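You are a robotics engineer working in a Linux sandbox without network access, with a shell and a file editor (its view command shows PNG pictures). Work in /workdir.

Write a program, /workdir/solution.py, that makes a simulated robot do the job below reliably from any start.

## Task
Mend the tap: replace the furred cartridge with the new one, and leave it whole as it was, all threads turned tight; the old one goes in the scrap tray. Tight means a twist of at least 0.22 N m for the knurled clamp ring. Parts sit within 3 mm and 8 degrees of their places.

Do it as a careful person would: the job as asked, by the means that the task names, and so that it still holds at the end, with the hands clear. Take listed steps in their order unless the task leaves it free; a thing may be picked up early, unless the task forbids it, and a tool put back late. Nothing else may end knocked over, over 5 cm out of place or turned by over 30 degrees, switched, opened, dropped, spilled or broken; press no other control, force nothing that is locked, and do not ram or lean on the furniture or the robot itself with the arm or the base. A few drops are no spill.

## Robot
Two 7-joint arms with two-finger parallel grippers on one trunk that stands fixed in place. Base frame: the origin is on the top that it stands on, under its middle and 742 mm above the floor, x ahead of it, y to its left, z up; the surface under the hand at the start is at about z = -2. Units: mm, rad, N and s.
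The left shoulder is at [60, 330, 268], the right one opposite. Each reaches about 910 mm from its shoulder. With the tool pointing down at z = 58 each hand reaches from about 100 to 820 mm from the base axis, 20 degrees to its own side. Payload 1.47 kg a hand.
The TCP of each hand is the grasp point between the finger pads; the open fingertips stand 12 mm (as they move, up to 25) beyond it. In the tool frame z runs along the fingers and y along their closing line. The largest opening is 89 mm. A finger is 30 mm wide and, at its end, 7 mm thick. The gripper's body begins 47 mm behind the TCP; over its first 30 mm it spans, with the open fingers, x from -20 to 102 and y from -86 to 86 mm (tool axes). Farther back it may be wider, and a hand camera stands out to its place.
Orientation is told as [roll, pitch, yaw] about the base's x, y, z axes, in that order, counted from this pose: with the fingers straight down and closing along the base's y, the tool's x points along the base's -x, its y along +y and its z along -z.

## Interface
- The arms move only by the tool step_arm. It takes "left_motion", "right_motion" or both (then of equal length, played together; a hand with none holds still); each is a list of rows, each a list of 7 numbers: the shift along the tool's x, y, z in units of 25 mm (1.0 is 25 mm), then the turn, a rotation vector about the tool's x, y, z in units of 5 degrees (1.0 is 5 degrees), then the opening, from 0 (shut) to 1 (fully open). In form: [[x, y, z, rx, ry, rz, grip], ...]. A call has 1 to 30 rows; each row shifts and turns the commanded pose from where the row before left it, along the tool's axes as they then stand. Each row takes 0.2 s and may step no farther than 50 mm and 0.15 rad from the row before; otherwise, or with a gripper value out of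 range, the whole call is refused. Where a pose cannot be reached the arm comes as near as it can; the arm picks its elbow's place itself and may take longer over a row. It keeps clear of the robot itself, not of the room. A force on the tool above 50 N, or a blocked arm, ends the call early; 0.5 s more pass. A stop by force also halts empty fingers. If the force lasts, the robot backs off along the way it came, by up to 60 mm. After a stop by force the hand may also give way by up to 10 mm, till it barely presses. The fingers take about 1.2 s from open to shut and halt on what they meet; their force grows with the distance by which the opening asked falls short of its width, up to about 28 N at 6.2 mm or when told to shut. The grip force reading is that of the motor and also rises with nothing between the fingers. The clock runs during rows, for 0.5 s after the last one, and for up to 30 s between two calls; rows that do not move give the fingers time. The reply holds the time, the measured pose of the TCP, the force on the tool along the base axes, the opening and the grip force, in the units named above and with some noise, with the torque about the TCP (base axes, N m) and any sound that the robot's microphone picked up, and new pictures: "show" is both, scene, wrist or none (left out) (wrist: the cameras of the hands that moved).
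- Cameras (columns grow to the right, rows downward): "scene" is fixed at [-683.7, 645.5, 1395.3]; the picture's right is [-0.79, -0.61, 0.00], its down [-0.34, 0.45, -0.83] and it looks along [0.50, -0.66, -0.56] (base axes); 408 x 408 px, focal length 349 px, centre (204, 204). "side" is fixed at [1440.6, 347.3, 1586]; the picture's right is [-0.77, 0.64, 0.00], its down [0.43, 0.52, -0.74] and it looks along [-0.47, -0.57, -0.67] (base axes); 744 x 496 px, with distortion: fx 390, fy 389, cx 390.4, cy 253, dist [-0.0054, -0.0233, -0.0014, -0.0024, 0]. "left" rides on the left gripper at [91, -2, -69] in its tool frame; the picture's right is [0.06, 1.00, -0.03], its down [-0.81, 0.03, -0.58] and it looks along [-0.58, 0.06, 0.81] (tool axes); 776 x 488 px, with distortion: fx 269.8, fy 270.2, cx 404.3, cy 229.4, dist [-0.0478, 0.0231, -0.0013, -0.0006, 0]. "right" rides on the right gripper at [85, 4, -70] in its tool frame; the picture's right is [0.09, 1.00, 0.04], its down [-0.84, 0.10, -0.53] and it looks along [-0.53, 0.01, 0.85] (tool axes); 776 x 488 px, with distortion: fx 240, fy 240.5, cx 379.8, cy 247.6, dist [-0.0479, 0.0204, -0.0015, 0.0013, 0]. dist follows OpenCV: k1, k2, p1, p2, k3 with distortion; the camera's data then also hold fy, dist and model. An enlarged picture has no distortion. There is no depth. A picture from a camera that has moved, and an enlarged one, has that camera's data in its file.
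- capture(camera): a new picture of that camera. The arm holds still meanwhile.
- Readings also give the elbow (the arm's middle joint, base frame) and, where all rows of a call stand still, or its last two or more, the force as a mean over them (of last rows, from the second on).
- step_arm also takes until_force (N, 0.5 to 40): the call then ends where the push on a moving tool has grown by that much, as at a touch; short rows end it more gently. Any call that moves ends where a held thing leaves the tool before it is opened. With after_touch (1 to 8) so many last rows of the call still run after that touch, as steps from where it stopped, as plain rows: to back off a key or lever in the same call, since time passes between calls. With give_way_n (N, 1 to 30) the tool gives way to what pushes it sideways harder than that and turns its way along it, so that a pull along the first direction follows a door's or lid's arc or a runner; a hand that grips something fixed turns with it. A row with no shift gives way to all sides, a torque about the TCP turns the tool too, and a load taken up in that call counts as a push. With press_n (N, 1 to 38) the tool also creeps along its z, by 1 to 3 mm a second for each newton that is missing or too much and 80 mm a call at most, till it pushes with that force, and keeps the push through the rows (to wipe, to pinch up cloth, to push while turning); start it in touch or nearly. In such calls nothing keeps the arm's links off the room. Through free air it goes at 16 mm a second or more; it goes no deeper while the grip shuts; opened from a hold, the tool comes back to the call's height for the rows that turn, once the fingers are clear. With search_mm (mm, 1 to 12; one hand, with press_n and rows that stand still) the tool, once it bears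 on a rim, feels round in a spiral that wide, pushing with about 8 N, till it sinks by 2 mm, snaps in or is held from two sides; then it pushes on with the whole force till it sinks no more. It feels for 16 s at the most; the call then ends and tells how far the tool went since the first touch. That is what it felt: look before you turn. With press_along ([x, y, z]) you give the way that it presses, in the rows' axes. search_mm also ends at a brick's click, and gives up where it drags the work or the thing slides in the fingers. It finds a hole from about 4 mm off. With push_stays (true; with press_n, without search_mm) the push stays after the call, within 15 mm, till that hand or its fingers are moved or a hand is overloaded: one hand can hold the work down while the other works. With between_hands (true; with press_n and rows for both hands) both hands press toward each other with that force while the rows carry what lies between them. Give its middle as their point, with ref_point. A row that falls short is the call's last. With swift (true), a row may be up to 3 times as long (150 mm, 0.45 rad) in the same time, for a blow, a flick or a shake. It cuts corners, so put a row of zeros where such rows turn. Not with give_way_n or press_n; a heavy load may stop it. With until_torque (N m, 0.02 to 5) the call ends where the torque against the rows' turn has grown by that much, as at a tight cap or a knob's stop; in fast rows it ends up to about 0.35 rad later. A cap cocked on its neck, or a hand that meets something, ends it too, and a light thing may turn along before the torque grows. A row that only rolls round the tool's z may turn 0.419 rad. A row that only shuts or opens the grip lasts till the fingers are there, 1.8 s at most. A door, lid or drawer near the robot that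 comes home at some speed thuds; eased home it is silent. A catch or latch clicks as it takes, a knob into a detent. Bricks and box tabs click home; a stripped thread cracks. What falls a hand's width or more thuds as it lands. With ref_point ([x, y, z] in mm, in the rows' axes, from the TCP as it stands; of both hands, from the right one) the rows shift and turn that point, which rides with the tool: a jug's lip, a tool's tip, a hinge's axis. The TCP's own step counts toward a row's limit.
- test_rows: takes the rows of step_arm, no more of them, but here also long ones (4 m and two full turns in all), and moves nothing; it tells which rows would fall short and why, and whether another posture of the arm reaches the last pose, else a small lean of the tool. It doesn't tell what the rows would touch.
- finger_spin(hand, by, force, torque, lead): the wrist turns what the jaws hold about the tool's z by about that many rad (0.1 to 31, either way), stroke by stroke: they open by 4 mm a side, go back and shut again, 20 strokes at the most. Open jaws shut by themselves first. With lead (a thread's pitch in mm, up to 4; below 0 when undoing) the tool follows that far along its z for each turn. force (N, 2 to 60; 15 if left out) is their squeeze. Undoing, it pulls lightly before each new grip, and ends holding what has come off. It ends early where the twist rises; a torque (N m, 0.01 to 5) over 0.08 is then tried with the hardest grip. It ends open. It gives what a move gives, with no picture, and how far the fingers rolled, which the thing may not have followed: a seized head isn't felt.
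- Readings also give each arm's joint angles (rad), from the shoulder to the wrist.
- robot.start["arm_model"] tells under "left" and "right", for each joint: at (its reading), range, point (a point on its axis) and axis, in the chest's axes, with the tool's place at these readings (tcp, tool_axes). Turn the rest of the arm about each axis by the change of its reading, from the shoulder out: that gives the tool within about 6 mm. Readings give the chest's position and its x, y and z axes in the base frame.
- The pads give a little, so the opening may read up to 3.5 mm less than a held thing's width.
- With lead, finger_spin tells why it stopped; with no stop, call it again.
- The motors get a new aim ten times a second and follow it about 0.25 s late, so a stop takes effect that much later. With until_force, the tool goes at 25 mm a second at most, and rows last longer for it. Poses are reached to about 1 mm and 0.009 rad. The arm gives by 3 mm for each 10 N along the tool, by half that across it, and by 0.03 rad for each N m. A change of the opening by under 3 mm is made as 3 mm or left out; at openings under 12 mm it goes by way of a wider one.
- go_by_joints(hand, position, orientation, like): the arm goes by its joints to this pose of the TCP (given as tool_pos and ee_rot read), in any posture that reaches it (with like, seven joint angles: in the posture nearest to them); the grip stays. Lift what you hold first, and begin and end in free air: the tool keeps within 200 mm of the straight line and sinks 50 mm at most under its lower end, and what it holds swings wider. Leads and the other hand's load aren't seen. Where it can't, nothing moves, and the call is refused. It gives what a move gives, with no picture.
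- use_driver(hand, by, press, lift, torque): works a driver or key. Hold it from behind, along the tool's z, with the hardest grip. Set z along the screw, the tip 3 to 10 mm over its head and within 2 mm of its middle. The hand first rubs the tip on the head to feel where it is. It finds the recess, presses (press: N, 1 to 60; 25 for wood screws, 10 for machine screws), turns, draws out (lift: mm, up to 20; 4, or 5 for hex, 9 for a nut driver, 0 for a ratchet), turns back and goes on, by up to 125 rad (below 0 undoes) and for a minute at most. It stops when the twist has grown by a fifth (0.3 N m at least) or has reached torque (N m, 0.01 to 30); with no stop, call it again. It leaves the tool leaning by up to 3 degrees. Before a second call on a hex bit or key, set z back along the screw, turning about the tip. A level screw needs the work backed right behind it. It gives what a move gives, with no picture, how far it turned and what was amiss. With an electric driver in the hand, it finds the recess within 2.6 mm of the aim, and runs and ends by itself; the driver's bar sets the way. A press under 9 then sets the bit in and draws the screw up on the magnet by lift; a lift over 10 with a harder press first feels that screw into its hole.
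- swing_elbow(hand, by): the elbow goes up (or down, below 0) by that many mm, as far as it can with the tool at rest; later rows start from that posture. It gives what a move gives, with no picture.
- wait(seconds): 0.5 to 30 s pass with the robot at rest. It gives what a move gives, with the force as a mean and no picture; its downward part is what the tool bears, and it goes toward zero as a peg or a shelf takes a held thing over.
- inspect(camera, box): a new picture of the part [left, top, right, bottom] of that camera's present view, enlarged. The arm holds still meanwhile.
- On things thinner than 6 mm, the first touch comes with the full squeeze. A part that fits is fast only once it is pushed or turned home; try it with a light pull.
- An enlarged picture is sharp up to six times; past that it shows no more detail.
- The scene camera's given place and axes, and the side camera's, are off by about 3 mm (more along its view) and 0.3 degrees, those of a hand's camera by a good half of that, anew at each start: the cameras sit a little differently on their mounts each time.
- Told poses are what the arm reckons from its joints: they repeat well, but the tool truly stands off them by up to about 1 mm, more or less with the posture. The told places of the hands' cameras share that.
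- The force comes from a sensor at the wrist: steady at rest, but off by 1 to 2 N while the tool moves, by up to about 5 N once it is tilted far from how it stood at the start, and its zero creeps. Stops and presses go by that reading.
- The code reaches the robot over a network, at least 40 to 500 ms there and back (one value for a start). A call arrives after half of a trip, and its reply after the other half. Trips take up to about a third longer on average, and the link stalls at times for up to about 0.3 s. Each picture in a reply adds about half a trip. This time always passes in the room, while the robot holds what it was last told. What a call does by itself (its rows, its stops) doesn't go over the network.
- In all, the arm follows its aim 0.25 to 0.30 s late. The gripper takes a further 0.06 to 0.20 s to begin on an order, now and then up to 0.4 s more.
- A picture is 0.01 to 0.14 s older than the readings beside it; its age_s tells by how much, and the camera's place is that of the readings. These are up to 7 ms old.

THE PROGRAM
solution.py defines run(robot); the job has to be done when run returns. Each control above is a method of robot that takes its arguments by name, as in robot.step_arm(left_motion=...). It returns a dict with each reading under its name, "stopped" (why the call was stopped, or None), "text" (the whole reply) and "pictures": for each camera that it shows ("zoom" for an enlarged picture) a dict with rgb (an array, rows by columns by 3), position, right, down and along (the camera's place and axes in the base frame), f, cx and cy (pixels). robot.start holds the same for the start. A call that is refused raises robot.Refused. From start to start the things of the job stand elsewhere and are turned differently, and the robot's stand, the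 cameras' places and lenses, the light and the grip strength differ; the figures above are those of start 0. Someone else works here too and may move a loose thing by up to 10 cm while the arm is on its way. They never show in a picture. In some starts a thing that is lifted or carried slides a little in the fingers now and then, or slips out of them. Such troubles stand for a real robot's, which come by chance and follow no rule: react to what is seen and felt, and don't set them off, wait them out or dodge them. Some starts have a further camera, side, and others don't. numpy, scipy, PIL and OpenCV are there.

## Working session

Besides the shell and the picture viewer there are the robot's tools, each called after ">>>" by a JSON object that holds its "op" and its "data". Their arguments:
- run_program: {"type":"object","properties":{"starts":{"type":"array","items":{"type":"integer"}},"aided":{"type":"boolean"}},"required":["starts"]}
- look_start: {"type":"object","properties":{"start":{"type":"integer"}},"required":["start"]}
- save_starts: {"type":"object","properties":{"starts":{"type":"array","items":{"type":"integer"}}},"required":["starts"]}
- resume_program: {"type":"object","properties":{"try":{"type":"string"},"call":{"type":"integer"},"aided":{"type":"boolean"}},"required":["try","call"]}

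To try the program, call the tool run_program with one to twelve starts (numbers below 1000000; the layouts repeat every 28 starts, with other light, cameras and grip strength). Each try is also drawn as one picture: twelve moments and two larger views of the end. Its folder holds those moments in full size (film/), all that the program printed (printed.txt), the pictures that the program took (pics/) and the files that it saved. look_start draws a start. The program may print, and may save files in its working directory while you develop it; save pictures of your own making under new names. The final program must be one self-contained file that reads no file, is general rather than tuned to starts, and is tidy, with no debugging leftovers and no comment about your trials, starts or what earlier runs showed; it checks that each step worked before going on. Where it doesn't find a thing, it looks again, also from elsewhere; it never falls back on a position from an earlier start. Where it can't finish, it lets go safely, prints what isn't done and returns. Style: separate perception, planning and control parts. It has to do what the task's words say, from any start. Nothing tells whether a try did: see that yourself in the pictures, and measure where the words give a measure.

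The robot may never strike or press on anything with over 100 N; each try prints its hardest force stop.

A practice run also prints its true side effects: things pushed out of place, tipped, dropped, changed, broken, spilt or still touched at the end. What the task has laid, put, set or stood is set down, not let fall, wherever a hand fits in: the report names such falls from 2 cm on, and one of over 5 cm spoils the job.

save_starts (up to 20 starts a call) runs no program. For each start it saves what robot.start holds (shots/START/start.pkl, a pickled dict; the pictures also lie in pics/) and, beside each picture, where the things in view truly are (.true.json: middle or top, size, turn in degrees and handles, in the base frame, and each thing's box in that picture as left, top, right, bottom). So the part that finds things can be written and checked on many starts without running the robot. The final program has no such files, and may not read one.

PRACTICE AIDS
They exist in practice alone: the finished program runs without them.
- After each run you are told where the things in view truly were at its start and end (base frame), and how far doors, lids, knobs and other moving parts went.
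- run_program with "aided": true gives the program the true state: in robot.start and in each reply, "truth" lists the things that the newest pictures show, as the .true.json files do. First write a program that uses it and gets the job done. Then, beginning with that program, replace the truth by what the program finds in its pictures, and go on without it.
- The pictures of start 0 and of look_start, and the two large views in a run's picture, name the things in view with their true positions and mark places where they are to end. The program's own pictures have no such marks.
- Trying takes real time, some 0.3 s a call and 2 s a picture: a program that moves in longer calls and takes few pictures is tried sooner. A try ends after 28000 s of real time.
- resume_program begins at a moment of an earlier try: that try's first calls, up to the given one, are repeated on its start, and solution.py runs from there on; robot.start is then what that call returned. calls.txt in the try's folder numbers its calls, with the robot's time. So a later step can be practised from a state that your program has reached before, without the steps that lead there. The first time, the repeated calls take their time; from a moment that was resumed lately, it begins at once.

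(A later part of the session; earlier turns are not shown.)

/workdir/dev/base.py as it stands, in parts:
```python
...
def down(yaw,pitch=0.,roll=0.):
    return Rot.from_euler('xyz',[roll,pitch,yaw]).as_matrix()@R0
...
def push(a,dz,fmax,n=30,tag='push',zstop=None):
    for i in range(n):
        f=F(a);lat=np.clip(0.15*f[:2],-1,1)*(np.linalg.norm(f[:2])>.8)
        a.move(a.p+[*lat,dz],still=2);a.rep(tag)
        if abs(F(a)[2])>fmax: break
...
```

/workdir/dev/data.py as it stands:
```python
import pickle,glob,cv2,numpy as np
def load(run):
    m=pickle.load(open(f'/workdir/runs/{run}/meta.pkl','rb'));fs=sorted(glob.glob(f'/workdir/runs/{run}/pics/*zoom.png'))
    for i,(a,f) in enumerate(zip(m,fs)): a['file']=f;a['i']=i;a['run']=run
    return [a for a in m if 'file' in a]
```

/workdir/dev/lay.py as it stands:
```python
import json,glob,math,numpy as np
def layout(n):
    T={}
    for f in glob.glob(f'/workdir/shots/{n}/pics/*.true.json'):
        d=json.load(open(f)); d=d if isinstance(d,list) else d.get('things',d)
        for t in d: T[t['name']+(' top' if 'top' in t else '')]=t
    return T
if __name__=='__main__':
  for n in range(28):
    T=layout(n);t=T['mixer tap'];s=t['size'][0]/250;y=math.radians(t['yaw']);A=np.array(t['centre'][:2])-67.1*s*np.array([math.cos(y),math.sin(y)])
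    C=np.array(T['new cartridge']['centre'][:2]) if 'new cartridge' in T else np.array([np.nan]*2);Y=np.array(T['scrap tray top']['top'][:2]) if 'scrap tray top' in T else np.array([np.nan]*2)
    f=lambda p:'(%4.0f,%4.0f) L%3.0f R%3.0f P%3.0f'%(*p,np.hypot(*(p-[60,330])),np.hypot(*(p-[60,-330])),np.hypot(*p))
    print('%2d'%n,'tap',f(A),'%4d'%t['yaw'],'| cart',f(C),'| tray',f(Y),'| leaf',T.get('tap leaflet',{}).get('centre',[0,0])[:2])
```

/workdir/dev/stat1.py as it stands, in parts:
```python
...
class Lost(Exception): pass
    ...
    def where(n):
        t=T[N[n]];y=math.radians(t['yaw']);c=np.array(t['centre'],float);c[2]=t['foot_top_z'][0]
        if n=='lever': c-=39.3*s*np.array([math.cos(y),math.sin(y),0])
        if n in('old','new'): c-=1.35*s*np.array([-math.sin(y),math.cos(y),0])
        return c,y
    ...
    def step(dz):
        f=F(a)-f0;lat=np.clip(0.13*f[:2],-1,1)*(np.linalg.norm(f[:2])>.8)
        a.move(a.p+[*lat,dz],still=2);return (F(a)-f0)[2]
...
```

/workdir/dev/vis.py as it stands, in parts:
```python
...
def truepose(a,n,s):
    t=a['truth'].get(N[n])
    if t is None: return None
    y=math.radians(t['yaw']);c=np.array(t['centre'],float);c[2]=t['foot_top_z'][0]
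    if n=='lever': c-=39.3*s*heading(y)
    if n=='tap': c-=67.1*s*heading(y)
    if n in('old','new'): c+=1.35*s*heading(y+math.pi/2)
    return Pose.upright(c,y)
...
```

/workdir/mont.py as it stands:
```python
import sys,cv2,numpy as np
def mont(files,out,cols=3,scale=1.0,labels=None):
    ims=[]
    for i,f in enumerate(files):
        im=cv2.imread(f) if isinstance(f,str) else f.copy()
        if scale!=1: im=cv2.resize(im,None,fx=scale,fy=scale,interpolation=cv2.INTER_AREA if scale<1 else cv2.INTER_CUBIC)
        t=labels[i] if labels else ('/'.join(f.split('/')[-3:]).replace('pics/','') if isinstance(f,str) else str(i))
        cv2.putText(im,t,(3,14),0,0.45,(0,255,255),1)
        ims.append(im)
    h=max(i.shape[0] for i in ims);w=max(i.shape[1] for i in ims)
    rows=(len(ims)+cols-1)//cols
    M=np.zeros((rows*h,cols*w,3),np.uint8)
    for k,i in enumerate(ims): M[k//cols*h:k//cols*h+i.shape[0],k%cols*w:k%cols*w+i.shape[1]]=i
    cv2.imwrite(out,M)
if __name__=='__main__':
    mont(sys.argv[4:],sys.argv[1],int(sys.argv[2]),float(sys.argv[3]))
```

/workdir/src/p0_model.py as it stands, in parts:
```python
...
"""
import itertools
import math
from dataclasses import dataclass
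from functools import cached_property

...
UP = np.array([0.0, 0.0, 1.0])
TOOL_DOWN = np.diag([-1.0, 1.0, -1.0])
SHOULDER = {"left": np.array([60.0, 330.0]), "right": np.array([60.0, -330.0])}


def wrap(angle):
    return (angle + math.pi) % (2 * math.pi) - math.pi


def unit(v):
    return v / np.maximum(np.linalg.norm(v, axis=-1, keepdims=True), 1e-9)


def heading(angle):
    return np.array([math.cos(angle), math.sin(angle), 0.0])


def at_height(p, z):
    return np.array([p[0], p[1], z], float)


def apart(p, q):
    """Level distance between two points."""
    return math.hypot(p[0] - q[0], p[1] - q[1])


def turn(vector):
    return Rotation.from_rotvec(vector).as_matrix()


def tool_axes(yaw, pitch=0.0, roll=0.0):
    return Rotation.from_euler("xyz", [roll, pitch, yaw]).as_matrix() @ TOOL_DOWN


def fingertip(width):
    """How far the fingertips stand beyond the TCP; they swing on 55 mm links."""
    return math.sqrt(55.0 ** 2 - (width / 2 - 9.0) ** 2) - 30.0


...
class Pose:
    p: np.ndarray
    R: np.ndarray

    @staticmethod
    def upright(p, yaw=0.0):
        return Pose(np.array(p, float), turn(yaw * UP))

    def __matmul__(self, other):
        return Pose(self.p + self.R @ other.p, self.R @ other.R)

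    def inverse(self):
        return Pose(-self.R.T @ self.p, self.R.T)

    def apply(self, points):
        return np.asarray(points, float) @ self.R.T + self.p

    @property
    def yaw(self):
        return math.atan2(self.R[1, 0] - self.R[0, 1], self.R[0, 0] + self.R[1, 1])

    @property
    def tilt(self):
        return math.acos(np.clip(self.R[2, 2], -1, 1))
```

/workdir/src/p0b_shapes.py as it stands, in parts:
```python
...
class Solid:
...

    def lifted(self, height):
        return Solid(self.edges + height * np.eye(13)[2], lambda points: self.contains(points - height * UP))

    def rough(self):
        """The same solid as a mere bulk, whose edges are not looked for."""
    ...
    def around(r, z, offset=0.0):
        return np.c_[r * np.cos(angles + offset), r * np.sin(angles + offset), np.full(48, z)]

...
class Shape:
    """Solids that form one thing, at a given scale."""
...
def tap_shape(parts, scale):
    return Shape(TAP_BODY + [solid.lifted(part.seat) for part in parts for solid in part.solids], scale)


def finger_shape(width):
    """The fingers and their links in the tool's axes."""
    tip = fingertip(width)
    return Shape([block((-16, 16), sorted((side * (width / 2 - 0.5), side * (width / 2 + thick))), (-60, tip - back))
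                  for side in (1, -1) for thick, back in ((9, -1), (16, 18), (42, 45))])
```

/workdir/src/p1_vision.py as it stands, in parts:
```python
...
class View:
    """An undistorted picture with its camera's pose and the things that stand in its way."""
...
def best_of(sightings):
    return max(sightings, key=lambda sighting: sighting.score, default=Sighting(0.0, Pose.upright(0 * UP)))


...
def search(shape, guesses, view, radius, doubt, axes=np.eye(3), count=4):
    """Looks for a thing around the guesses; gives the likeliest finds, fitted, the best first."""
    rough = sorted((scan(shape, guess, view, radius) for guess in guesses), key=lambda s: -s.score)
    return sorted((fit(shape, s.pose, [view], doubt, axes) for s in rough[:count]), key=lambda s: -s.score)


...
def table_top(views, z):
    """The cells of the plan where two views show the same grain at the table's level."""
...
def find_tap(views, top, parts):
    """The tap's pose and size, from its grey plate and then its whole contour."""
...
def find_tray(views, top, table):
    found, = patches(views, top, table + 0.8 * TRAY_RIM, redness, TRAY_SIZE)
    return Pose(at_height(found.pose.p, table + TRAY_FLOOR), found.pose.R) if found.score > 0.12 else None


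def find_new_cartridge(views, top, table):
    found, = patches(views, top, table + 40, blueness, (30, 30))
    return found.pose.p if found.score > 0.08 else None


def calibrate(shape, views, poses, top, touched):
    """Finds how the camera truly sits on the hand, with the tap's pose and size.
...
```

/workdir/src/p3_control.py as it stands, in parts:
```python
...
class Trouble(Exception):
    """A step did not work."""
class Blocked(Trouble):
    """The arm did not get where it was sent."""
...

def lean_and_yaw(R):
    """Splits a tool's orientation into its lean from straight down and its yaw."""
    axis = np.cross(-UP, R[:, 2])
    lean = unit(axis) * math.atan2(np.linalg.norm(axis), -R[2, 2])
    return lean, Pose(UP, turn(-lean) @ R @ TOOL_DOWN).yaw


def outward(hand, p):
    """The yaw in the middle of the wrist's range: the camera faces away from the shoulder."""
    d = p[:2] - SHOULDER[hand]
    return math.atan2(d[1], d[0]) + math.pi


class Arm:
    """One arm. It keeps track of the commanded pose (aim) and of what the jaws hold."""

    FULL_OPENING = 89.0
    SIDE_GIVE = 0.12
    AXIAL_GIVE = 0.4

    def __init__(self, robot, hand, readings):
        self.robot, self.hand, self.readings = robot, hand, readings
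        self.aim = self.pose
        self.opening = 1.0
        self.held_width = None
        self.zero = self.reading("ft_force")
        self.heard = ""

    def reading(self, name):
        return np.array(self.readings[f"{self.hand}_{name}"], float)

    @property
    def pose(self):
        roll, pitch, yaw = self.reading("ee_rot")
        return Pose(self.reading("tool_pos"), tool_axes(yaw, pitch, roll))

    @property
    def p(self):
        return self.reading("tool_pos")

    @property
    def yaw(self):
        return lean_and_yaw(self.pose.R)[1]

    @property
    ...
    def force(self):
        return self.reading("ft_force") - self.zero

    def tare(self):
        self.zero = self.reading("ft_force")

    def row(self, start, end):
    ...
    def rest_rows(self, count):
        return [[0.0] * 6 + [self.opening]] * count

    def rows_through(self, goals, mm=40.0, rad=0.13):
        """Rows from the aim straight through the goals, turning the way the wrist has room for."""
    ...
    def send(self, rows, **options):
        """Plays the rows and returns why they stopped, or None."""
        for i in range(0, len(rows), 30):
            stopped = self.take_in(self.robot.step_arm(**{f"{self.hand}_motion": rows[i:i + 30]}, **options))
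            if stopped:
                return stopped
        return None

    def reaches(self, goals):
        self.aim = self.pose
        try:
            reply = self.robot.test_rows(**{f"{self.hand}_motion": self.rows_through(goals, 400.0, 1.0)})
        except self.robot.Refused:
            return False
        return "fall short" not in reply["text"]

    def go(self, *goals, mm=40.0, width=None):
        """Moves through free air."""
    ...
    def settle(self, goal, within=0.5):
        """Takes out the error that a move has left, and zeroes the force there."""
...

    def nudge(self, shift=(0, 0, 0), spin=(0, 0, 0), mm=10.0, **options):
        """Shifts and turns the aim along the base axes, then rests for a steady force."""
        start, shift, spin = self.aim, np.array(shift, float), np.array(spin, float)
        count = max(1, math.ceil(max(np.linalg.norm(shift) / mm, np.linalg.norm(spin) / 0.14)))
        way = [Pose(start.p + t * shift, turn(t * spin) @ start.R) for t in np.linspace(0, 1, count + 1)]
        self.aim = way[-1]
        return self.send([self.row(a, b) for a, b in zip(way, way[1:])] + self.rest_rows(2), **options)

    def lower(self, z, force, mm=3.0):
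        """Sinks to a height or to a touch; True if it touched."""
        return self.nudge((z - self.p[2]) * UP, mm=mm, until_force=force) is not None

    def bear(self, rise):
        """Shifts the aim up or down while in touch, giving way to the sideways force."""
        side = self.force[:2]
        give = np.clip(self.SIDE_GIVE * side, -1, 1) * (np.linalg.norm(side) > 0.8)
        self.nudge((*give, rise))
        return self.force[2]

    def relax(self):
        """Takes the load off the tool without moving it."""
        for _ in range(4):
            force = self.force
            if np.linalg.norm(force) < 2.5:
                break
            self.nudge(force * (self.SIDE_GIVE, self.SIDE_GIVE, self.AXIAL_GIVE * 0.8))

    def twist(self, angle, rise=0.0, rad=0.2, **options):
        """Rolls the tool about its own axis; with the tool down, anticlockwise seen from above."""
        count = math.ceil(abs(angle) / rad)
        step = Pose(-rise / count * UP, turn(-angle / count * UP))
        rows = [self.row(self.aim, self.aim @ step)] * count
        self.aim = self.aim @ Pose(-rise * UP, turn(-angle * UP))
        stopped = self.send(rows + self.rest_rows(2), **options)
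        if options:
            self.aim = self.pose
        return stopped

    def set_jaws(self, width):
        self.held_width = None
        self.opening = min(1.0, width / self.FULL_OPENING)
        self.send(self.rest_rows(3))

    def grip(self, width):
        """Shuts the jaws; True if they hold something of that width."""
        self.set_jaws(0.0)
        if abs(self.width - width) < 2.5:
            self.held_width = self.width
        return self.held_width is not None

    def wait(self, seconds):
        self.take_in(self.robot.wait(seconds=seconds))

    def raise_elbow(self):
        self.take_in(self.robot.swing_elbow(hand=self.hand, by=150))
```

View /workdir/v/a.png

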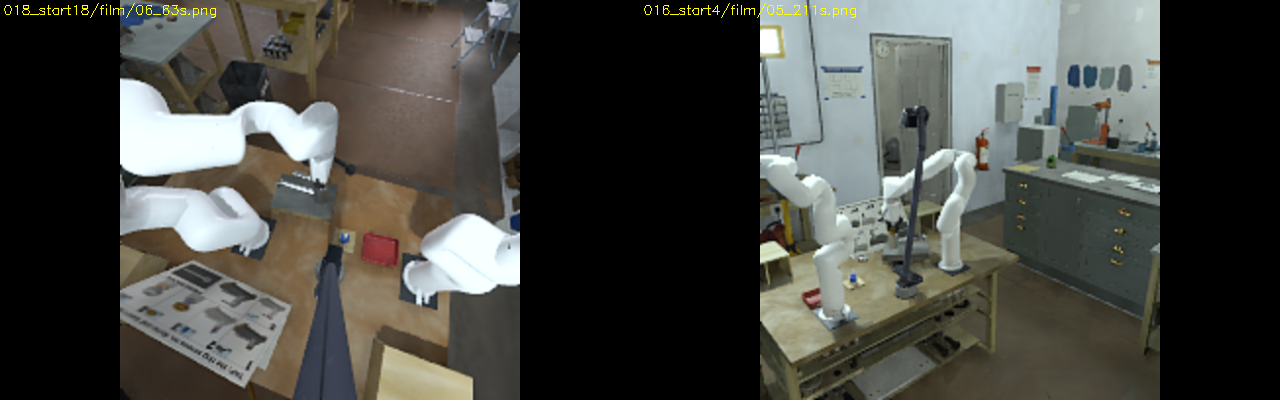

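```bash
cd /workdir && cat > src/p2_plan.py <<'E'


# ======================================================================================
# Planning
# ======================================================================================

JAW_ROOM = 22.0     # how much wider than a part the jaws open round it


def outward(hand, p):
    """The yaw in the middle of the wrist's range: the camera faces away from the shoulder."""
    d = p[:2] - SHOULDER[hand]
    return math.atan2(d[1], d[0]) + math.pi


def lean_and_yaw(R):
    """Splits a tool's orientation into its lean from straight down and its yaw."""
    axis = np.cross(-UP, R[:, 2])
    lean = unit(axis) * math.atan2(np.linalg.norm(axis), -R[2, 2])
    return lean, Pose(UP, turn(-lean) @ R @ TOOL_DOWN).yaw


@lru_cache
def hand_points(width):
    """Points on the underside of the fingers, the gripper and the camera, in the tool's axes."""
    tip = fingertip(width)
    fingers = [(x, side * (width / 2 + out), tip - back) for x in (-15, 0, 15) for side in (1, -1)
               for out, back in ((0, 0), (8, 0), (16, 18), (30, 40), (42, 50))]
    body = [(x, y, -47) for x in (-20, 10, 40, 70, 102) for y in (-45, -15, 15, 45)]
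    return np.array(fingers + body + [(x, y, -85) for x in (-45, 118) for y in (-25, 0, 25)], float)


def grown(image, mm):
    size = 2 * round(mm / CELL) + 1
    return cv2.dilate(image.astype(np.float32), cv2.getStructuringElement(cv2.MORPH_ELLIPSE, (size, size)))


def cells(points):
    index = np.rint((points[..., :2] - PLAN[0, 0, :2]) / CELL).astype(int)
    return index[..., 0].clip(0, PLAN.shape[0] - 1), index[..., 1].clip(0, PLAN.shape[1] - 1)


def excess(value, easy, limit):
    """0 up to the easy value, 1 at the limit, and growing fast beyond it."""
    return np.maximum((value - easy) / (limit - easy), 0) ** 2


def within(pose, size, points):
    return np.all(abs(pose.inverse().apply(points)[..., :2]) < np.array(size) / 2, axis=-1)


@dataclass
class Scene:
    """What is known of the work."""
    top: np.ndarray     # the cells of the plan that are table
    tap: Pose
    scale: float
    tray: Pose
    stand: np.ndarray
    fitted: list        # the parts on the tap, from the bottom up
    loose: dict         # the poses of the parts that lie about
    refused: list       # (hand, pose) that an arm could not get to

    @property
    def table(self):
        return self.tap.p[2]

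    def shape(self, part):
        return Shape(part.solids, self.scale)

    def seat(self, part):
        return Pose.upright(self.tap.apply(part.seat * self.scale * UP), self.tap.yaw)

    def floor(self, p):
        """The height on which a loose thing rests at p."""
        if within(self.tap @ Pose.upright((PLATE_MIDDLE * self.scale, 0, 0)), np.multiply(PLATE_SIZE, self.scale), p):
            return self.table + PLATE_TOP * self.scale
        return self.table + TRAY_FLOOR * within(self.tray, TRAY_SIZE, p)

    def grasp(self, part, yaw=0.0, pitch=0.0):
        """The tool's pose, in the part's axes, that takes it from its top."""
        R = tool_axes(yaw, pitch)
        tips = (part.grip * self.scale + 15 * abs(math.sin(pitch))) * UP
        return Pose(tips - fingertip(part.width * self.scale) * R[:, 2], R)


@dataclass
class Grasp:
    strain: float
    hand: str
    tool: Pose      # in the part's axes
    width: float


class Planner:
    """Chooses hands, grasps, places and ways from the heights of all that stands around."""

    UNKNOWN_HEIGHT = 275.0

    def __init__(self, scene, without=None):
        self.scene = scene
        things = np.full(scene.top.shape, scene.table - 50, np.float32)
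        things[within(scene.tray, TRAY_SIZE, PLAN) & ~within(scene.tray, np.subtract(TRAY_SIZE, 24), PLAN)] = \
            scene.table + TRAY_RIM
        things[np.linalg.norm((PLAN - scene.stand)[..., :2], axis=-1) < 58] = scene.table + STAND_TOP
        bodies = [(tap_shape(scene.fitted, scene.scale), scene.tap)]
        bodies += [(scene.shape(part), pose) for part, pose in scene.loose.items() if part is not without]
        for shape, pose in bodies:
            for solid in shape.solids:
                points = pose.apply(solid.edges[:, :3] * shape.scale)
                hull = cv2.convexHull(np.transpose(cells(points)[::-1]).astype(np.int32))
                things = np.maximum(things, cv2.fillConvexPoly(things.copy(), hull, points[:, 2].max()))
        robot = np.any([np.linalg.norm(PLAN[..., :2] - c, axis=-1) < 85 for c in (*SHOULDER.values(), 0)], axis=0)
        taken = robot | (things > scene.table) | within(scene.tray, TRAY_SIZE, PLAN)
        unknown = ~ndimage.binary_fill_holes(scene.top | (grown(taken, 60) > 0))
        heights = np.where(grown(unknown, 20) > 0, scene.table + self.UNKNOWN_HEIGHT, things)
        self.heights = [grown(heights, margin) for margin in (4, 15, 30)]
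        self.space = CELL * ndimage.distance_transform_edt(~taken & scene.top)
        self.border = CELL * ndimage.distance_transform_edt(~unknown)

    def strain(self, hand, tool, width):
        """How awkward a pose is for a hand that is open round that width: 0 is easy, 1 at a limit."""
        shoulder = at_height(SHOULDER[hand], SHOULDER_HEIGHT)
        back = tool.p - 247 * tool.R[:, 2] - shoulder
        along = back @ tool.R[:, 2]
        stretch = math.hypot(along, math.sqrt(max(back @ back - along ** 2, 0)) - 76)
        lean, yaw = lean_and_yaw(tool.R)
        wrist = abs(wrap(yaw - outward(hand, tool.p)))
        strain = excess(stretch, 150, 112) + excess(stretch, 580, 630) + excess(wrist, 2.3, 2.9) + 0.02 * wrist
        points = tool.apply(hand_points(round(min(width + JAW_ROOM, 89))))
        for centre, radius in ((SHOULDER[hand], 60), (SHOULDER[OTHER[hand]], 120), (0, 35)):
            strain += excess(np.linalg.norm(points[:, :2] - centre, axis=1).min() - radius, 35, 0)
        if apart(tool.p, self.scene.tap.p) > 25:
            index = cells(points)
            strain += sum(weight * np.any(points[:, 2] < heights[index] + 4)
                          for weight, heights in zip((2.0, 0.4, 0.1), self.heights))
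        strain += 2 * sum(other == hand and apart(pose.p, tool.p) < 40 and np.trace(pose.R.T @ tool.R) > 2.9
                          for other, pose in self.scene.refused)
        return strain + np.linalg.norm(lean) / 2

    def sweep(self, hand):
        """The strain and the two ends of the hand's easiest wide turn over the tap."""
        p = (self.scene.seat(RING) @ self.scene.grasp(RING)).p
        yaws = outward(hand, p) + np.arange(-12, 13) * 0.2
        strains = [self.strain(hand, Pose(p, tool_axes(yaw)), RING.width) for yaw in yaws]
        return min((max(strains[i:j + 1]) + 0.08 * (14 - j + i), yaws[i], yaws[j])
                   for i, j in itertools.combinations(range(len(yaws)), 2) if 5 <= j - i <= 14)

    def grasps(self, part, pose, hands, places=(), pitches=(0.0, 0.3, -0.3)):
        """Ways to take an upright part, the easiest first; with places, to bring it to one of them too."""
        width = part.width * self.scene.scale
        found = []
        for hand, pitch in itertools.product(hands, pitches):
            yaws = outward(hand, pose.p) - pose.yaw + np.arange(16) * math.pi / 8
            for yaw in (0, math.pi) if part is LEVER else yaws:
                tool = self.scene.grasp(part, yaw, pitch)
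                strain = self.strain(hand, pose @ tool, width)
                strain += min((self.strain(hand, place @ tool, width) for place in places if strain < 3), default=0)
                found.append(Grasp(strain, hand, tool, width))
        return sorted(found, key=lambda grasp: grasp.strain)

    def fitter(self):
        """The hand that is to work on the tap."""
        scene = self.scene

        def cost(hand):
            errands = (self.grasps(NEW, scene.loose[NEW], [hand])[0], self.grasps(OLD, scene.tray, [hand])[0])
            return (self.sweep(hand)[0] + self.grasps(LEVER, scene.seat(LEVER), [hand], pitches=[0])[0].strain
                    + sum(0.2 * min(grasp.strain, 1.5) for grasp in errands))

        return min(SHOULDER, key=cost)

    def tray_places(self):
        return [self.scene.tray @ Pose.upright((x, y, 0), yaw) for yaw in np.arange(12) * math.pi / 6
                for x, y in ((0, 0), (25, 12), (25, -12), (-25, 12), (-25, -12))]

    def parking_place(self, part, hold, hand, start, next_hand):
        """Where a held part can stand on the table with room all round, in easy reach of both hands."""
        spots = PLAN[::7, ::7].reshape(-1, 3) + self.scene.table * UP
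        costs = np.linalg.norm(spots - start, axis=1) / 1000
        costs += excess(self.space[cells(spots)], 115, 50) + excess(self.border[cells(spots)], 190, 80)
        for shoulder in (SHOULDER[hand], SHOULDER[next_hand]):
            costs += excess(abs(np.linalg.norm(spots[:, :2] - shoulder, axis=1) - 415), 160, 230)
        outline, width = self.scene.shape(part).points[::10], part.width * self.scene.scale
        options = []
        for i, yaw in itertools.product(np.argsort(costs)[:25], np.arange(16) * math.pi / 8):
            place = Pose.upright(spots[i], yaw)
            again = [self.strain(next_hand, place @ self.scene.grasp(part, side), width) for side in (0, math.pi)]
            cost = costs[i] + self.strain(hand, place @ hold.inverse(), width) + max(again) / 2
            options.append((cost + excess(self.space[cells(place.apply(outline))].min(), 70, 15), place))
        return min(options, key=lambda option: option[0])[1]

    def lookout(self, hand, p):
        """A pose high over p, or as near as is easy, from which the hand's camera sees it."""
        yaw = outward(hand, p)
        spot = at_height(SHOULDER[hand], self.scene.table + 310) - np.clip(apart(p, SHOULDER[hand]), 210, 600) * heading(yaw)
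        return min((Pose(spot, tool_axes(yaw + side)) for side in (0, 0.8, -0.8, 1.6, -1.6)),
                   key=lambda tool: self.strain(hand, tool, 60))

    def route(self, hand, start, goal, load):
        """Poses round the shoulder to the goal that keep the hand and its load (tool axes) over all things."""
        ends = []
        for pose in (start, goal):
            lean, yaw = lean_and_yaw(pose.R)
            side = outward(hand, pose.p)
            ends.append([side, apart(pose.p, SHOULDER[hand]), wrap(yaw - side), *lean])
        count = 2 + int(max(apart(start.p, goal.p) / 35, abs(ends[1][2] - ends[0][2]) / 0.25))
        body = hand_points(89) if load is None else np.concatenate([hand_points(50), load])
        margin = 60 if load is None else 20
        poses, heights = [], []
        for side, radius, wrist, *lean in np.linspace(*ends, count):
            pose = Pose(at_height(SHOULDER[hand], 0) - radius * heading(side), turn(lean) @ tool_axes(side + wrist))
            points = pose.apply(body)
            ground = np.maximum(self.heights[1][cells(points)], self.scene.table + margin)
            poses.append(pose)
            heights.append((np.minimum(ground + margin, self.scene.table + self.UNKNOWN_HEIGHT + 15) - points[:, 2]).max())
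        level = (max if load is None else min)(start.p[2], goal.p[2])
        heights = np.maximum(ndimage.maximum_filter1d(heights, 3), level)
        return [pose.lifted(z) for pose, z in zip(poses, heights)] + [goal]

    def search_points(self, p):
        """Places that cover the table in reach, beginning at p."""
        grid = [q for q in PLAN[95:290:70, 35::70].reshape(-1, 3) if self.border[cells(q)] > 0]
        return [p] + sorted((q for q in grid if apart(p, q) > 60), key=lambda q: apart(p, q))
E
python3 - <<'E'
s=open('/workdir/src/p0_model.py').read()
s=s.replace("import cached_property","import cached_property, lru_cache")
s=s.replace('''-330.0])}
''','''-330.0])}
SHOULDER_HEIGHT = 268.0
OTHER = {"left": "right", "right": "left"}
''')
s=s.replace('''    def apply(self, points):''','''    def lifted(self, height):
        return Pose(self.p + height * UP, self.R)

    def apply(self, points):''')
open('/workdir/src/p0_model.py','w').write(s)

s=open('/workdir/src/p3_control.py').read()
a=s.index('def lean_and_yaw');b=s.index('class Arm')
s=s[:a]+'''def camera_pose(picture):
    axes = np.transpose([picture[name] for name in ("right", "down", "along")])
    return Pose(np.array(picture["position"], float), Rotation.from_matrix(axes).as_matrix())


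'''+s[b:]
s=s.replace('''        self.heard = ""

''','''        self.heard = ""
        self.lens = robot.start["pictures"][hand]
        self.mount = self.pose.inverse() @ camera_pose(self.lens)
        self.correction = Pose.upright(0 * UP)

    def look(self, point, radius, cover=()):
        """A view from the hand's camera that shows at least that radius round a point."""
        x, y, depth = (self.pose @ self.mount).inverse().apply(point)
        whole = np.array(self.lens["rgb"].shape[1::-1], float)
        size = whole * np.clip(2 * radius * self.lens["f"] / depth / whole[1], 1 / 6, 1)
        middle = np.array([x, y]) * self.lens["f"] / depth + (self.lens["cx"], self.lens["cy"])
        corner = np.clip(middle - size / 2, 0, whole - size)
        box = [int(v) for v in (*corner, *(corner + size))]
        picture = self.robot.inspect(camera=self.hand, box=box)["pictures"]["zoom"]
        tool = camera_pose(picture) @ self.mount.inverse()
        return View(picture, camera_pose(picture) @ self.correction, tool, [(finger_shape(self.width), tool), *cover])

''',1)
s=s.replace('''        self.aim = self.pose
        try:
            reply = self.robot.test_rows(**{f"{self.hand}_motion": self.rows_through(goals, 400.0, 1.0)})
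        except self.robot.Refused:
            return False
        return "fall short" not in reply["text"]
''','''        self.aim = self.pose
        rows = self.rows_through(goals[:-2:3] + goals[-2:], 400.0, 1.0)
        return "fall short" not in self.robot.test_rows(**{f"{self.hand}_motion": rows})["text"]
''')
s=s.replace('''    def nudge(self, shift=(0, 0, 0), spin=(0, 0, 0), mm=10.0, **options):
        """Shifts and turns the aim along the base axes, then rests for a steady force."""
''','''    def nudge(self, shift=(0, 0, 0), spin=(0, 0, 0), mm=10.0, pivot=None, **options):
        """Shifts and turns the aim along the base axes, then rests for a steady force."""
''').replace('''        way = [Pose(start.p + t * shift, turn(t * spin) @ start.R) for t in np.linspace(0, 1, count + 1)]
''','''        pivot = start.p if pivot is None else pivot
        way = [Pose(pivot + t * shift, turn(t * spin)) @ Pose(start.p - pivot, start.R)
               for t in np.linspace(0, 1, count + 1)]
''')
a=s.index('    def twist');b=s.index('    def set_jaws')
s=s[:a]+'''    def push(self, force, lowest):
        """Presses down step by step, up to a force, a height or a snap."""
        self.heard = ""
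        for _ in range(40):
            if self.force[2] > force or self.p[2] < lowest or "snap" in self.heard:
                break
            self.bear(-min(2.5, 0.25 * force))

    def feel_for_hole(self):
        self.send(self.rest_rows(3), press_n=9, search_mm=3)
        self.aim = self.pose

'''+s[b:]
s=s.replace('''    def tare(self):
        self.zero = self.reading("ft_force")
''','''    @property
    def twist(self):
        """The torque on the tool about the upright axis."""
        return self.reading("torque")[2] - self.zero_twist

    def tare(self):
        self.zero, self.zero_twist = self.reading("ft_force"), self.reading("torque")[2]
''').replace('''        self.zero = self.reading("ft_force")
        self.heard''','''        self.zero, self.zero_twist = np.zeros(3), 0.0
        self.heard''')
open('/workdir/src/p3_control.py','w').write(s)
E
cat > src/p4_job.py <<'E'


# ======================================================================================
# The job
# ======================================================================================

SEEN = 0.5          # the share of a contour that has to lie on edges
TIGHT = 0.36        # the twist that the ring is given
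THREAD_RISE = 0.4   # mm for each rad
ENTERED = {NEW: 27.0, RING: 16.0, DOME: 9.0, LEVER: 8.0}    # a part that stops higher over its seat sits on a rim
SURVEYS = (((330, 420, 0.2), (440, 250, 0.3), (330, 80, 0.2)),
           ((250, 600, 0.2), (480, 450, 0.4), (500, 100, 0.4)))


class Job:
    def __init__(self, robot):
        readings = dict(robot.start)
        self.robot = robot
        self.arms = {hand: Arm(robot, hand, readings) for hand in SHOULDER}
        self.arm = None         # the arm at work; the other one rests
        self.fitter = None      # the hand that works on the tap
        self.scene = None
        self.held = None        # the part in the hand
        self.hold = None        # its pose in the tool's axes

    def steps(self):
        return [("find the tap, the tray and the new cartridge", self.survey),
                ("measure the tap", self.measure_tap),
                *((f"take the {part.name} off", partial(self.take_off, part)) for part in (LEVER, DOME, RING)),
                ("put the furred cartridge in the scrap tray", self.scrap),
                *((f"fit the {part.name}", partial(self.put_on, part)) for part in (NEW, RING, DOME, LEVER))]

    def attempt(self, step, tries=6):
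        for left in reversed(range(tries)):
            try:
                return step()
            except (Trouble, self.robot.Refused) as trouble:
                if not left:
                    raise
                print(f"Trying again: {trouble}")
                self.let_go()

    def let_go(self):
        """Frees the hand after a step that went wrong: what it holds stays on the tap or is set down."""
        if self.arm is None or self.scene is None:
            return
        with contextlib.suppress(Trouble, self.robot.Refused):
            if self.held and self.arm.held_width and self.held not in self.scene.fitted:
                self.park()
        if self.held and self.held not in self.scene.fitted:
            if apart(self.arm.p, self.scene.tap.p) < 40:
                self.scene.fitted.append(self.held)
            else:
                self.scene.loose[self.held] = Pose.upright(at_height(self.arm.p, self.scene.floor(self.arm.p)))
            with contextlib.suppress(Trouble):
                if self.arm.held_width:
                    self.arm.lower(self.scene.table, 4)
        self.release()

    # ---- getting about

    def use(self, hand):
        if self.arm is not self.arms[hand]:
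            self.rest()
            self.arm = self.arms[hand]
        return self.arm

    def rest(self):
        if self.arm is not None:
            place = at_height(SHOULDER[self.arm.hand] * (5.5, 2.0), 430)
            self.arm.go(Pose(at_height(self.arm.p, max(self.arm.p[2], 320)), self.arm.pose.R),
                        Pose(place, tool_axes(outward(self.arm.hand, place))), width=Arm.FULL_OPENING)
            self.arm = None

    def travel(self, goal, then=None, width=None):
        """Goes over all things to the goal, provided that the arm gets there and on to the next pose."""
        arm = self.arm
        load = self.hold.apply(self.scene.shape(self.held).points[::10]) if self.held else None
        way = Planner(self.scene).route(arm.hand, arm.pose, goal, load)
        if not arm.reaches(way + [then or goal]):
            self.scene.refused.append((arm.hand, then or goal))
            raise Blocked("the arm does not reach a pose")
        arm.go(*way, mm=30.0 if self.held else 45.0, width=width)

    def over_tap(self, height, yaw):
        return Pose(self.scene.tap.apply(height * self.scene.scale * UP), tool_axes(yaw))

    def sweep(self):
        return Planner(self.scene).sweep(self.fitter)[1:]

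    # ---- looking

    def survey(self):
        """Looks over the table with both hands' cameras."""
        def stations(hand, places):
            return [Pose(np.array([x, math.copysign(y, SHOULDER[hand][1]), 520]), tool_axes(math.pi, pitch))
                    for x, y, pitch in places]

        for arm in sorted(self.arms.values(), key=lambda arm: -abs(arm.p[1])):
            arm.go(stations(arm.hand, SURVEYS[0])[0], width=Arm.FULL_OPENING)
            arm.raise_elbow()
        views, parts = [], [OLD, RING, DOME, LEVER]
        for places in SURVEYS:
            for hand in SHOULDER:
                arm = self.use(hand)
                for station in stations(hand, places):
                    arm.go(station)
                    views.append(arm.look(station.apply((-70, 0, 430)), 325))
            top = table_top(views, 0.0)
            tap, tray, new = find_tap(views, top, parts), find_tray(views, top, 0), find_new_cartridge(views, top, 0)
            if tap and tray and new is not None:
                table = tap.pose.p[2]
                loose = {NEW: Pose.upright(at_height(new, table + STAND_SEAT * tap.scale))}
                self.scene = Scene(table_top(views, table), tap.pose, tap.scale, tray.lifted(table), new, parts, loose, [])
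                return
        raise Trouble("not all things were seen")

    def measure_tap(self):
        """Measures the tap and the camera's mount together, from views all round the tap and a touch on it."""
        scene = self.scene
        self.fitter = Planner(scene).fitter()
        arm, top = self.use(self.fitter), LEVER.seat + LEVER.top
        self.travel(self.over_tap(top + 150, np.mean(self.sweep())), width=Arm.FULL_OPENING)
        self.see_tap(depth=4.0)
        low, high = self.sweep()
        views, poses = [], []
        for yaw, height in zip(np.linspace(low, high, 3).repeat(2), (150, 60, 60, 150, 150, 60)):
            arm.go(self.over_tap(top + height, yaw))
            arm.wait(0.5)
            views.append(self.see_tap(depth=4.0))
            poses.append(scene.tap)
        if max(apart(a.p, b.p) for a, b in zip(poses, poses[1:])) > 12:
            raise Trouble("the tap moved while it was measured")
        touched = self.press_top(LEVER, 3.0)
        correction, tap = calibrate(tap_shape(scene.fitted, scene.scale), views, poses, top * scene.scale, touched)
        arm.correction = arm.correction @ correction
        scene.tap, scene.scale = tap.pose, tap.scale

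    def look(self, point, radius):
        cover = [(self.scene.shape(self.held), self.arm.pose @ self.hold)] if self.held else []
        return self.arm.look(point, radius, cover)

    def see_tap(self, depth=0.15, unsure=None):
        """Brings the tap's pose up to date from where the hand is; gives the view."""
        scene = self.scene
        shape = tap_shape([part for part in scene.fitted if part is not unsure], scene.scale)
        doubt = (4, 4, depth, 0.002, 0.002, 0.05)
        for radius, reach, turns in ((65, 10, 1), (250, 130, 10), (65, 15, 2)):
            view = self.look(scene.tap.apply(NECK_TOP * scene.scale * UP), radius)
            guesses = [Pose.upright(scene.tap.p, scene.tap.yaw + 0.04 * i) for i in range(-turns, turns + 1)]
            found = search(shape, guesses, view, reach, doubt)[0]
            if found.score > 0.4:
                scene.tap = found.pose if depth > 1 else Pose(at_height(found.pose.p, scene.table), found.pose.R)
                if reach < 20:
                    return view
        raise Trouble("the tap is not where it stood")

    def see_on_tap(self, part):
        """The pose of a part that should be the top one on the tap, or None."""
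        scene, view = self.scene, self.see_tap(unsure=part)
        view.cover.append((tap_shape(scene.fitted[:-1], scene.scale), scene.tap))
        found = best_of(fit(scene.shape(part), scene.seat(part).lifted(lift), [view], (0.5, 0.5, 2, 0, 0, 0.03 * part.keyed))
                        for lift in np.arange(0, ENTERED.get(part, ENTERED[NEW]), 4))
        return found.pose if found.score > 0.4 else None

    def see_held(self):
        """Brings the pose of the part in the hand up to date."""
        shape = self.scene.shape(self.held)
        view = self.arm.look((self.arm.pose @ self.hold).apply(self.held.top / 2 * UP), 50)
        pose, axes, keyed = view.tool @ self.hold, view.tool.R, self.held.keyed
        found = fit(shape, pose, [view], (1, 0.2, 0.2, 0.002, 0.004, 0.01 * keyed), axes, spread=1.0)
        guesses = [view.tool @ Pose(z * UP, turn((0, pitch, 0))) @ self.hold
                   for z in (-4, 0, 4, 8) for pitch in np.arange(-4, 5) * 0.12]
        slid = search(shape, guesses, view, 12, (3, 1, 3, 0.01, 0.1, 0.1 * keyed), axes)[0]
        found = slid if slid.score > found.score + 0.04 else found
        if found.score < 0.4:
            raise Trouble(f"the {self.held.name} is not seen in the hand")
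        self.hold = view.tool.inverse() @ found.pose

    def look_down(self, p, radius):
        """A view of p from high up."""
        planner = Planner(self.scene)
        if not 130 < apart(p, SHOULDER[self.arm.hand]) < 630 or apart(p, SHOULDER[OTHER[self.arm.hand]]) < 190:
            self.use(min(SHOULDER, key=lambda hand: apart(p, SHOULDER[hand])))
        self.travel(planner.lookout(self.arm.hand, p), width=Arm.FULL_OPENING)
        return self.look(p, radius)

    def see_loose(self, part, pose):
        """Looks closely for a part near a pose, turned any way about the upright."""
        shape = self.scene.shape(part)
        view = self.look_down(pose.apply(shape.points.mean(axis=0)), 90)
        turns = np.arange(72) * math.pi / 36 if part.keyed else [0]
        guesses = [Pose(pose.p, turn(yaw * UP) @ pose.R) for yaw in turns]
        found = search(shape, guesses, view, 20, (4, 4, 2, 0.02, 0.02, 0.1 * part.keyed), count=12)[0]
        return found.pose if found.score > SEEN else None

    def find(self, part):
        """Finds a loose part: where it was last, else round that place, else anywhere in reach."""
        scene, shape = self.scene, self.scene.shape(part)
        pose = self.see_loose(part, scene.loose[part])
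        for centre in Planner(scene).search_points(scene.loose[part].p):
            if pose:
                break
            view = self.look_down(at_height(centre, scene.table), 190)
            spots = [centre + (x, y, 0) for x, y in itertools.product((-120, -40, 40, 120), repeat=2)]
            guesses = [Pose.upright(at_height(spot, scene.floor(spot)), yaw) for spot in spots
                       for yaw in (np.arange(60) * math.pi / 30 if part is LEVER else [0, 0.4, 0.8, 1.2])]
            others = [other.p for name, other in scene.loose.items() if name is not part]
            for found in search(shape, guesses, view, 45, (5, 5, 3, 0.02, 0.02, 0.1 * part.keyed), count=16):
                if not pose and found.score > SEEN and all(apart(found.pose.p, p) > 25 for p in others):
                    others.append(found.pose.p)
                    pose = self.see_loose(part, found.pose)
        if not pose:
            raise Trouble(f"the {part.name} was not found")
        scene.loose[part] = pose
        return pose

    # ---- taking and setting down

    def close_on(self, part, pose, grasp):
        """From just over a part, goes down round it and grips it."""
        arm, tool = self.arm, pose @ grasp.tool
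        arm.settle(Pose(at_height(tool.p, arm.p[2]), tool.R))
        if arm.lower(tool.p[2], 7, mm=5.0) and arm.p[2] > tool.p[2] + 4:
            raise Trouble(f"the fingers met something over the {part.name}")
        taken = arm.pose.inverse() @ pose
        if not arm.grip(grasp.width):
            raise Trouble(f"the jaws did not get the {part.name}")
        middle = taken.apply(part.grip * UP)
        self.held, self.hold = part, Pose(taken.p - (0, middle[1], 0), grasp.tool.R.T)
        arm.bear(0)

    def pick(self, part, grasp):
        """Takes up a loose part."""
        scene, arm = self.scene, self.use(grasp.hand)
        pose, shape = scene.loose[part], scene.shape(part)
        self.travel((pose @ grasp.tool).lifted(50), pose @ grasp.tool, grasp.width + JAW_ROOM)
        for shift in (10, 2):
            arm.wait(0.5)
            view = self.look(pose.apply(part.top / 2 * UP), 55)
            found = search(shape, [pose], view, 10, (4, 4, 3, 0.005, 0.005, 0.03 * part.keyed))[0]
            if found.score < 0.4 or apart(found.pose.p, pose.p) > shift:
                raise Trouble(f"the {part.name} has moved")
            pose = found.pose if found.pose.tilt > 0.06 else Pose.upright(found.pose.p, found.pose.yaw)
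        self.close_on(part, pose, grasp)
        del scene.loose[part]
        arm.nudge(20 * UP, mm=6.0)

    def fetch(self, part, hands, places, pitches):
        """Takes a loose part so that one of the hands can bring it to one of the places."""
        for last in (False, False, True):
            pose = self.find(part)
            if pose.tilt > 0.6:
                raise Trouble(f"the {part.name} has fallen over")
            planner = Planner(self.scene, part)
            grasp = planner.grasps(part, pose, hands, places, pitches)[0]
            if grasp.strain < 1.2 or last:
                return self.pick(part, grasp)
            self.pick(part, planner.grasps(part, pose, SHOULDER)[0])
            self.park(min(hands, key=lambda hand: planner.grasps(part, places[0], [hand])[0].strain))

    def release(self):
        """Opens the jaws and lifts the hand clear."""
        self.held = None
        self.arm.set_jaws(self.arm.width + JAW_ROOM)
        self.arm.go(self.arm.pose.lifted(50 * (self.arm.p[2] < 300)), mm=20.0)

    def set_down(self, place):
        part, arm = self.held, self.arm
        self.see_held()
        tool = place @ self.hold.inverse()
        arm.go(tool.lifted(20), mm=15.0)
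        if not arm.lower(tool.p[2] - 12, 3.5, mm=2.5):
            raise Trouble(f"the {part.name} found nothing to stand on")
        if arm.p[2] > tool.p[2] + 10:
            raise Trouble(f"something is in the way under the {part.name}")
        self.scene.loose[part] = place
        self.release()

    def park(self, next_hand=None):
        """Stands the held part on a free place of the table."""
        place = Planner(self.scene).parking_place(self.held, self.hold, self.arm.hand, self.arm.p, next_hand or self.fitter)
        self.travel((place @ self.hold.inverse()).lifted(35), place @ self.hold.inverse())
        self.set_down(place)

    # ---- taking the tap apart

    def draw_off(self, part):
        """Takes the top part off the tap and keeps it in the hand; False if it is not on the tap."""
        scene, arm = self.scene, self.use(self.fitter)
        grasp = Planner(scene).grasps(part, scene.seat(part), [self.fitter], pitches=[0])[0]
        if part is RING:
            grasp.tool = scene.grasp(part, self.sweep()[0] - scene.tap.yaw)
        for _ in range(3):
            axis = scene.tap.p
            self.travel((scene.seat(part) @ grasp.tool).lifted(70), scene.seat(part) @ grasp.tool, grasp.width + JAW_ROOM)
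            pose = self.see_on_tap(part)
            if apart(axis, scene.tap.p) < 8:
                break
        if pose:
            self.close_on(part, pose, grasp)
            (self.unscrew if part is RING else self.pull)()
        else:
            scene.loose[part] = Pose.upright(scene.tap.p)
        scene.fitted.remove(part)
        if pose:
            clear = scene.seat(OLD).p[2] + OLD.top * scene.scale * bool(scene.fitted) + 40 * (not scene.fitted)
            arm.nudge(max(clear + 8 - (arm.pose @ self.hold).p[2], 0) * UP, mm=6.0)
        return bool(pose)

    def pull(self):
        """Pulls the held part free. The tap is light: if it starts to come along, a brisk tug does it."""
        arm, seated = self.arm, self.arm.p[2]
        if self.held in (OLD, NEW):
            for _ in range(25):
                if arm.bear(3.0) > -2.5 and arm.p[2] > seated + 24:
                    return
                if arm.p[2] > seated + 40:
                    break
        else:
            for _ in range(14):
                arm.bear(1.5)
                if arm.p[2] > seated + 3:
                    break
            for preload in (3.0, 4.5, None):
                if arm.force[2] > -6:
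                    return
                if preload:
                    arm.nudge((seated + preload - arm.aim.p[2]) * UP, mm=2.0)
                    arm.nudge(18 * UP, mm=25.0)
        arm.nudge((seated - arm.aim.p[2]) * UP, mm=2.0)
        raise Trouble(f"the {self.held.name} did not come off")

    def new_grip_on_ring(self, axis, yaw):
        arm, width = self.arm, RING.width * self.scene.scale
        arm.set_jaws(width + 11)
        tool = Pose(axis, tool_axes(yaw))
        arm.go(tool)
        arm.settle(tool)
        if not arm.grip(width):
            raise Trouble("the jaws lost the ring")
        arm.bear(0)

    def unscrew(self):
        """Turns the ring anticlockwise, stroke by stroke, till a light pull lifts it."""
        arm, (low, high) = self.arm, self.sweep()
        for _ in range(math.ceil(36 / (high - low))):
            start = arm.p
            arm.nudge(THREAD_RISE * (high - low) * UP, (high - low) * UP, give_way_n=3)
            arm.aim, end = arm.pose, arm.p
            if all(arm.bear(2.0) > -2.5 for _ in range(3)):
                self.hold = self.scene.grasp(RING).inverse()
                return
            arm.nudge(end - arm.aim.p)
            self.new_grip_on_ring(at_height((start + end) / 2, end[2]), low)
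        raise Trouble("the ring did not come off")

    def take_off(self, part):
        if part in self.scene.fitted and self.draw_off(part):
            self.park()
        self.find(part)

    def scrap(self):
        """Draws the furred cartridge and stands it in the tray."""
        scene = self.scene
        if OLD in scene.fitted and self.draw_off(OLD) and self.tray_place()[0] > 1:
            self.park(min(SHOULDER, key=lambda hand: Planner(scene).grasps(OLD, scene.tray, [hand])[0].strain))
        if not self.held:
            if self.in_tray():
                return
            self.fetch(OLD, SHOULDER, Planner(scene).tray_places(), (0.0, 0.3, -0.3))
        for _ in range(4):
            place = self.tray_place()[1]
            self.travel((place @ self.hold.inverse()).lifted(110), place @ self.hold.inverse())
            if self.see_tray(self.look(scene.tray.p, 200)) < 10:
                break
        self.set_down(self.tray_place()[1] if apart(self.tray_place()[1].p, place.p) < 10 else place)
        if not self.in_tray():
            raise Trouble("the furred cartridge is not in the tray")

    def tray_place(self):
        planner = Planner(self.scene)
        return min(((planner.strain(self.arm.hand, place @ self.hold.inverse(), OLD.width)
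                     + apart(place.p, self.scene.tray.p) / 200, place) for place in planner.tray_places()),
                   key=lambda option: option[0])

    def see_tray(self, view):
        """Brings the tray's pose up to date; gives how far it has moved."""
        before, tray = self.scene.tray, find_tray([view], self.scene.top, self.scene.table)
        if not tray:
            raise Trouble("the tray is not where it stood")
        self.scene.tray = tray
        return apart(before.p, tray.p)

    def in_tray(self):
        middle = self.find(OLD).apply(OLD.top / 3 * UP)
        self.see_tray(self.look_down(self.scene.tray.p, 250))
        return within(self.scene.tray, np.subtract(TRAY_SIZE, 30), middle)

    # ---- putting it together

    def put_on(self, part):
        scene = self.scene
        if part in scene.fitted:
            self.take_off(part)
        seat = scene.seat(part)
        places = [seat @ Pose.upright(0 * UP, yaw) for yaw in ([0] if part.keyed else range(6))]
        self.fetch(part, [self.fitter], places, [0.0])
        seated = self.enter(part)
        scene.fitted.append(part)
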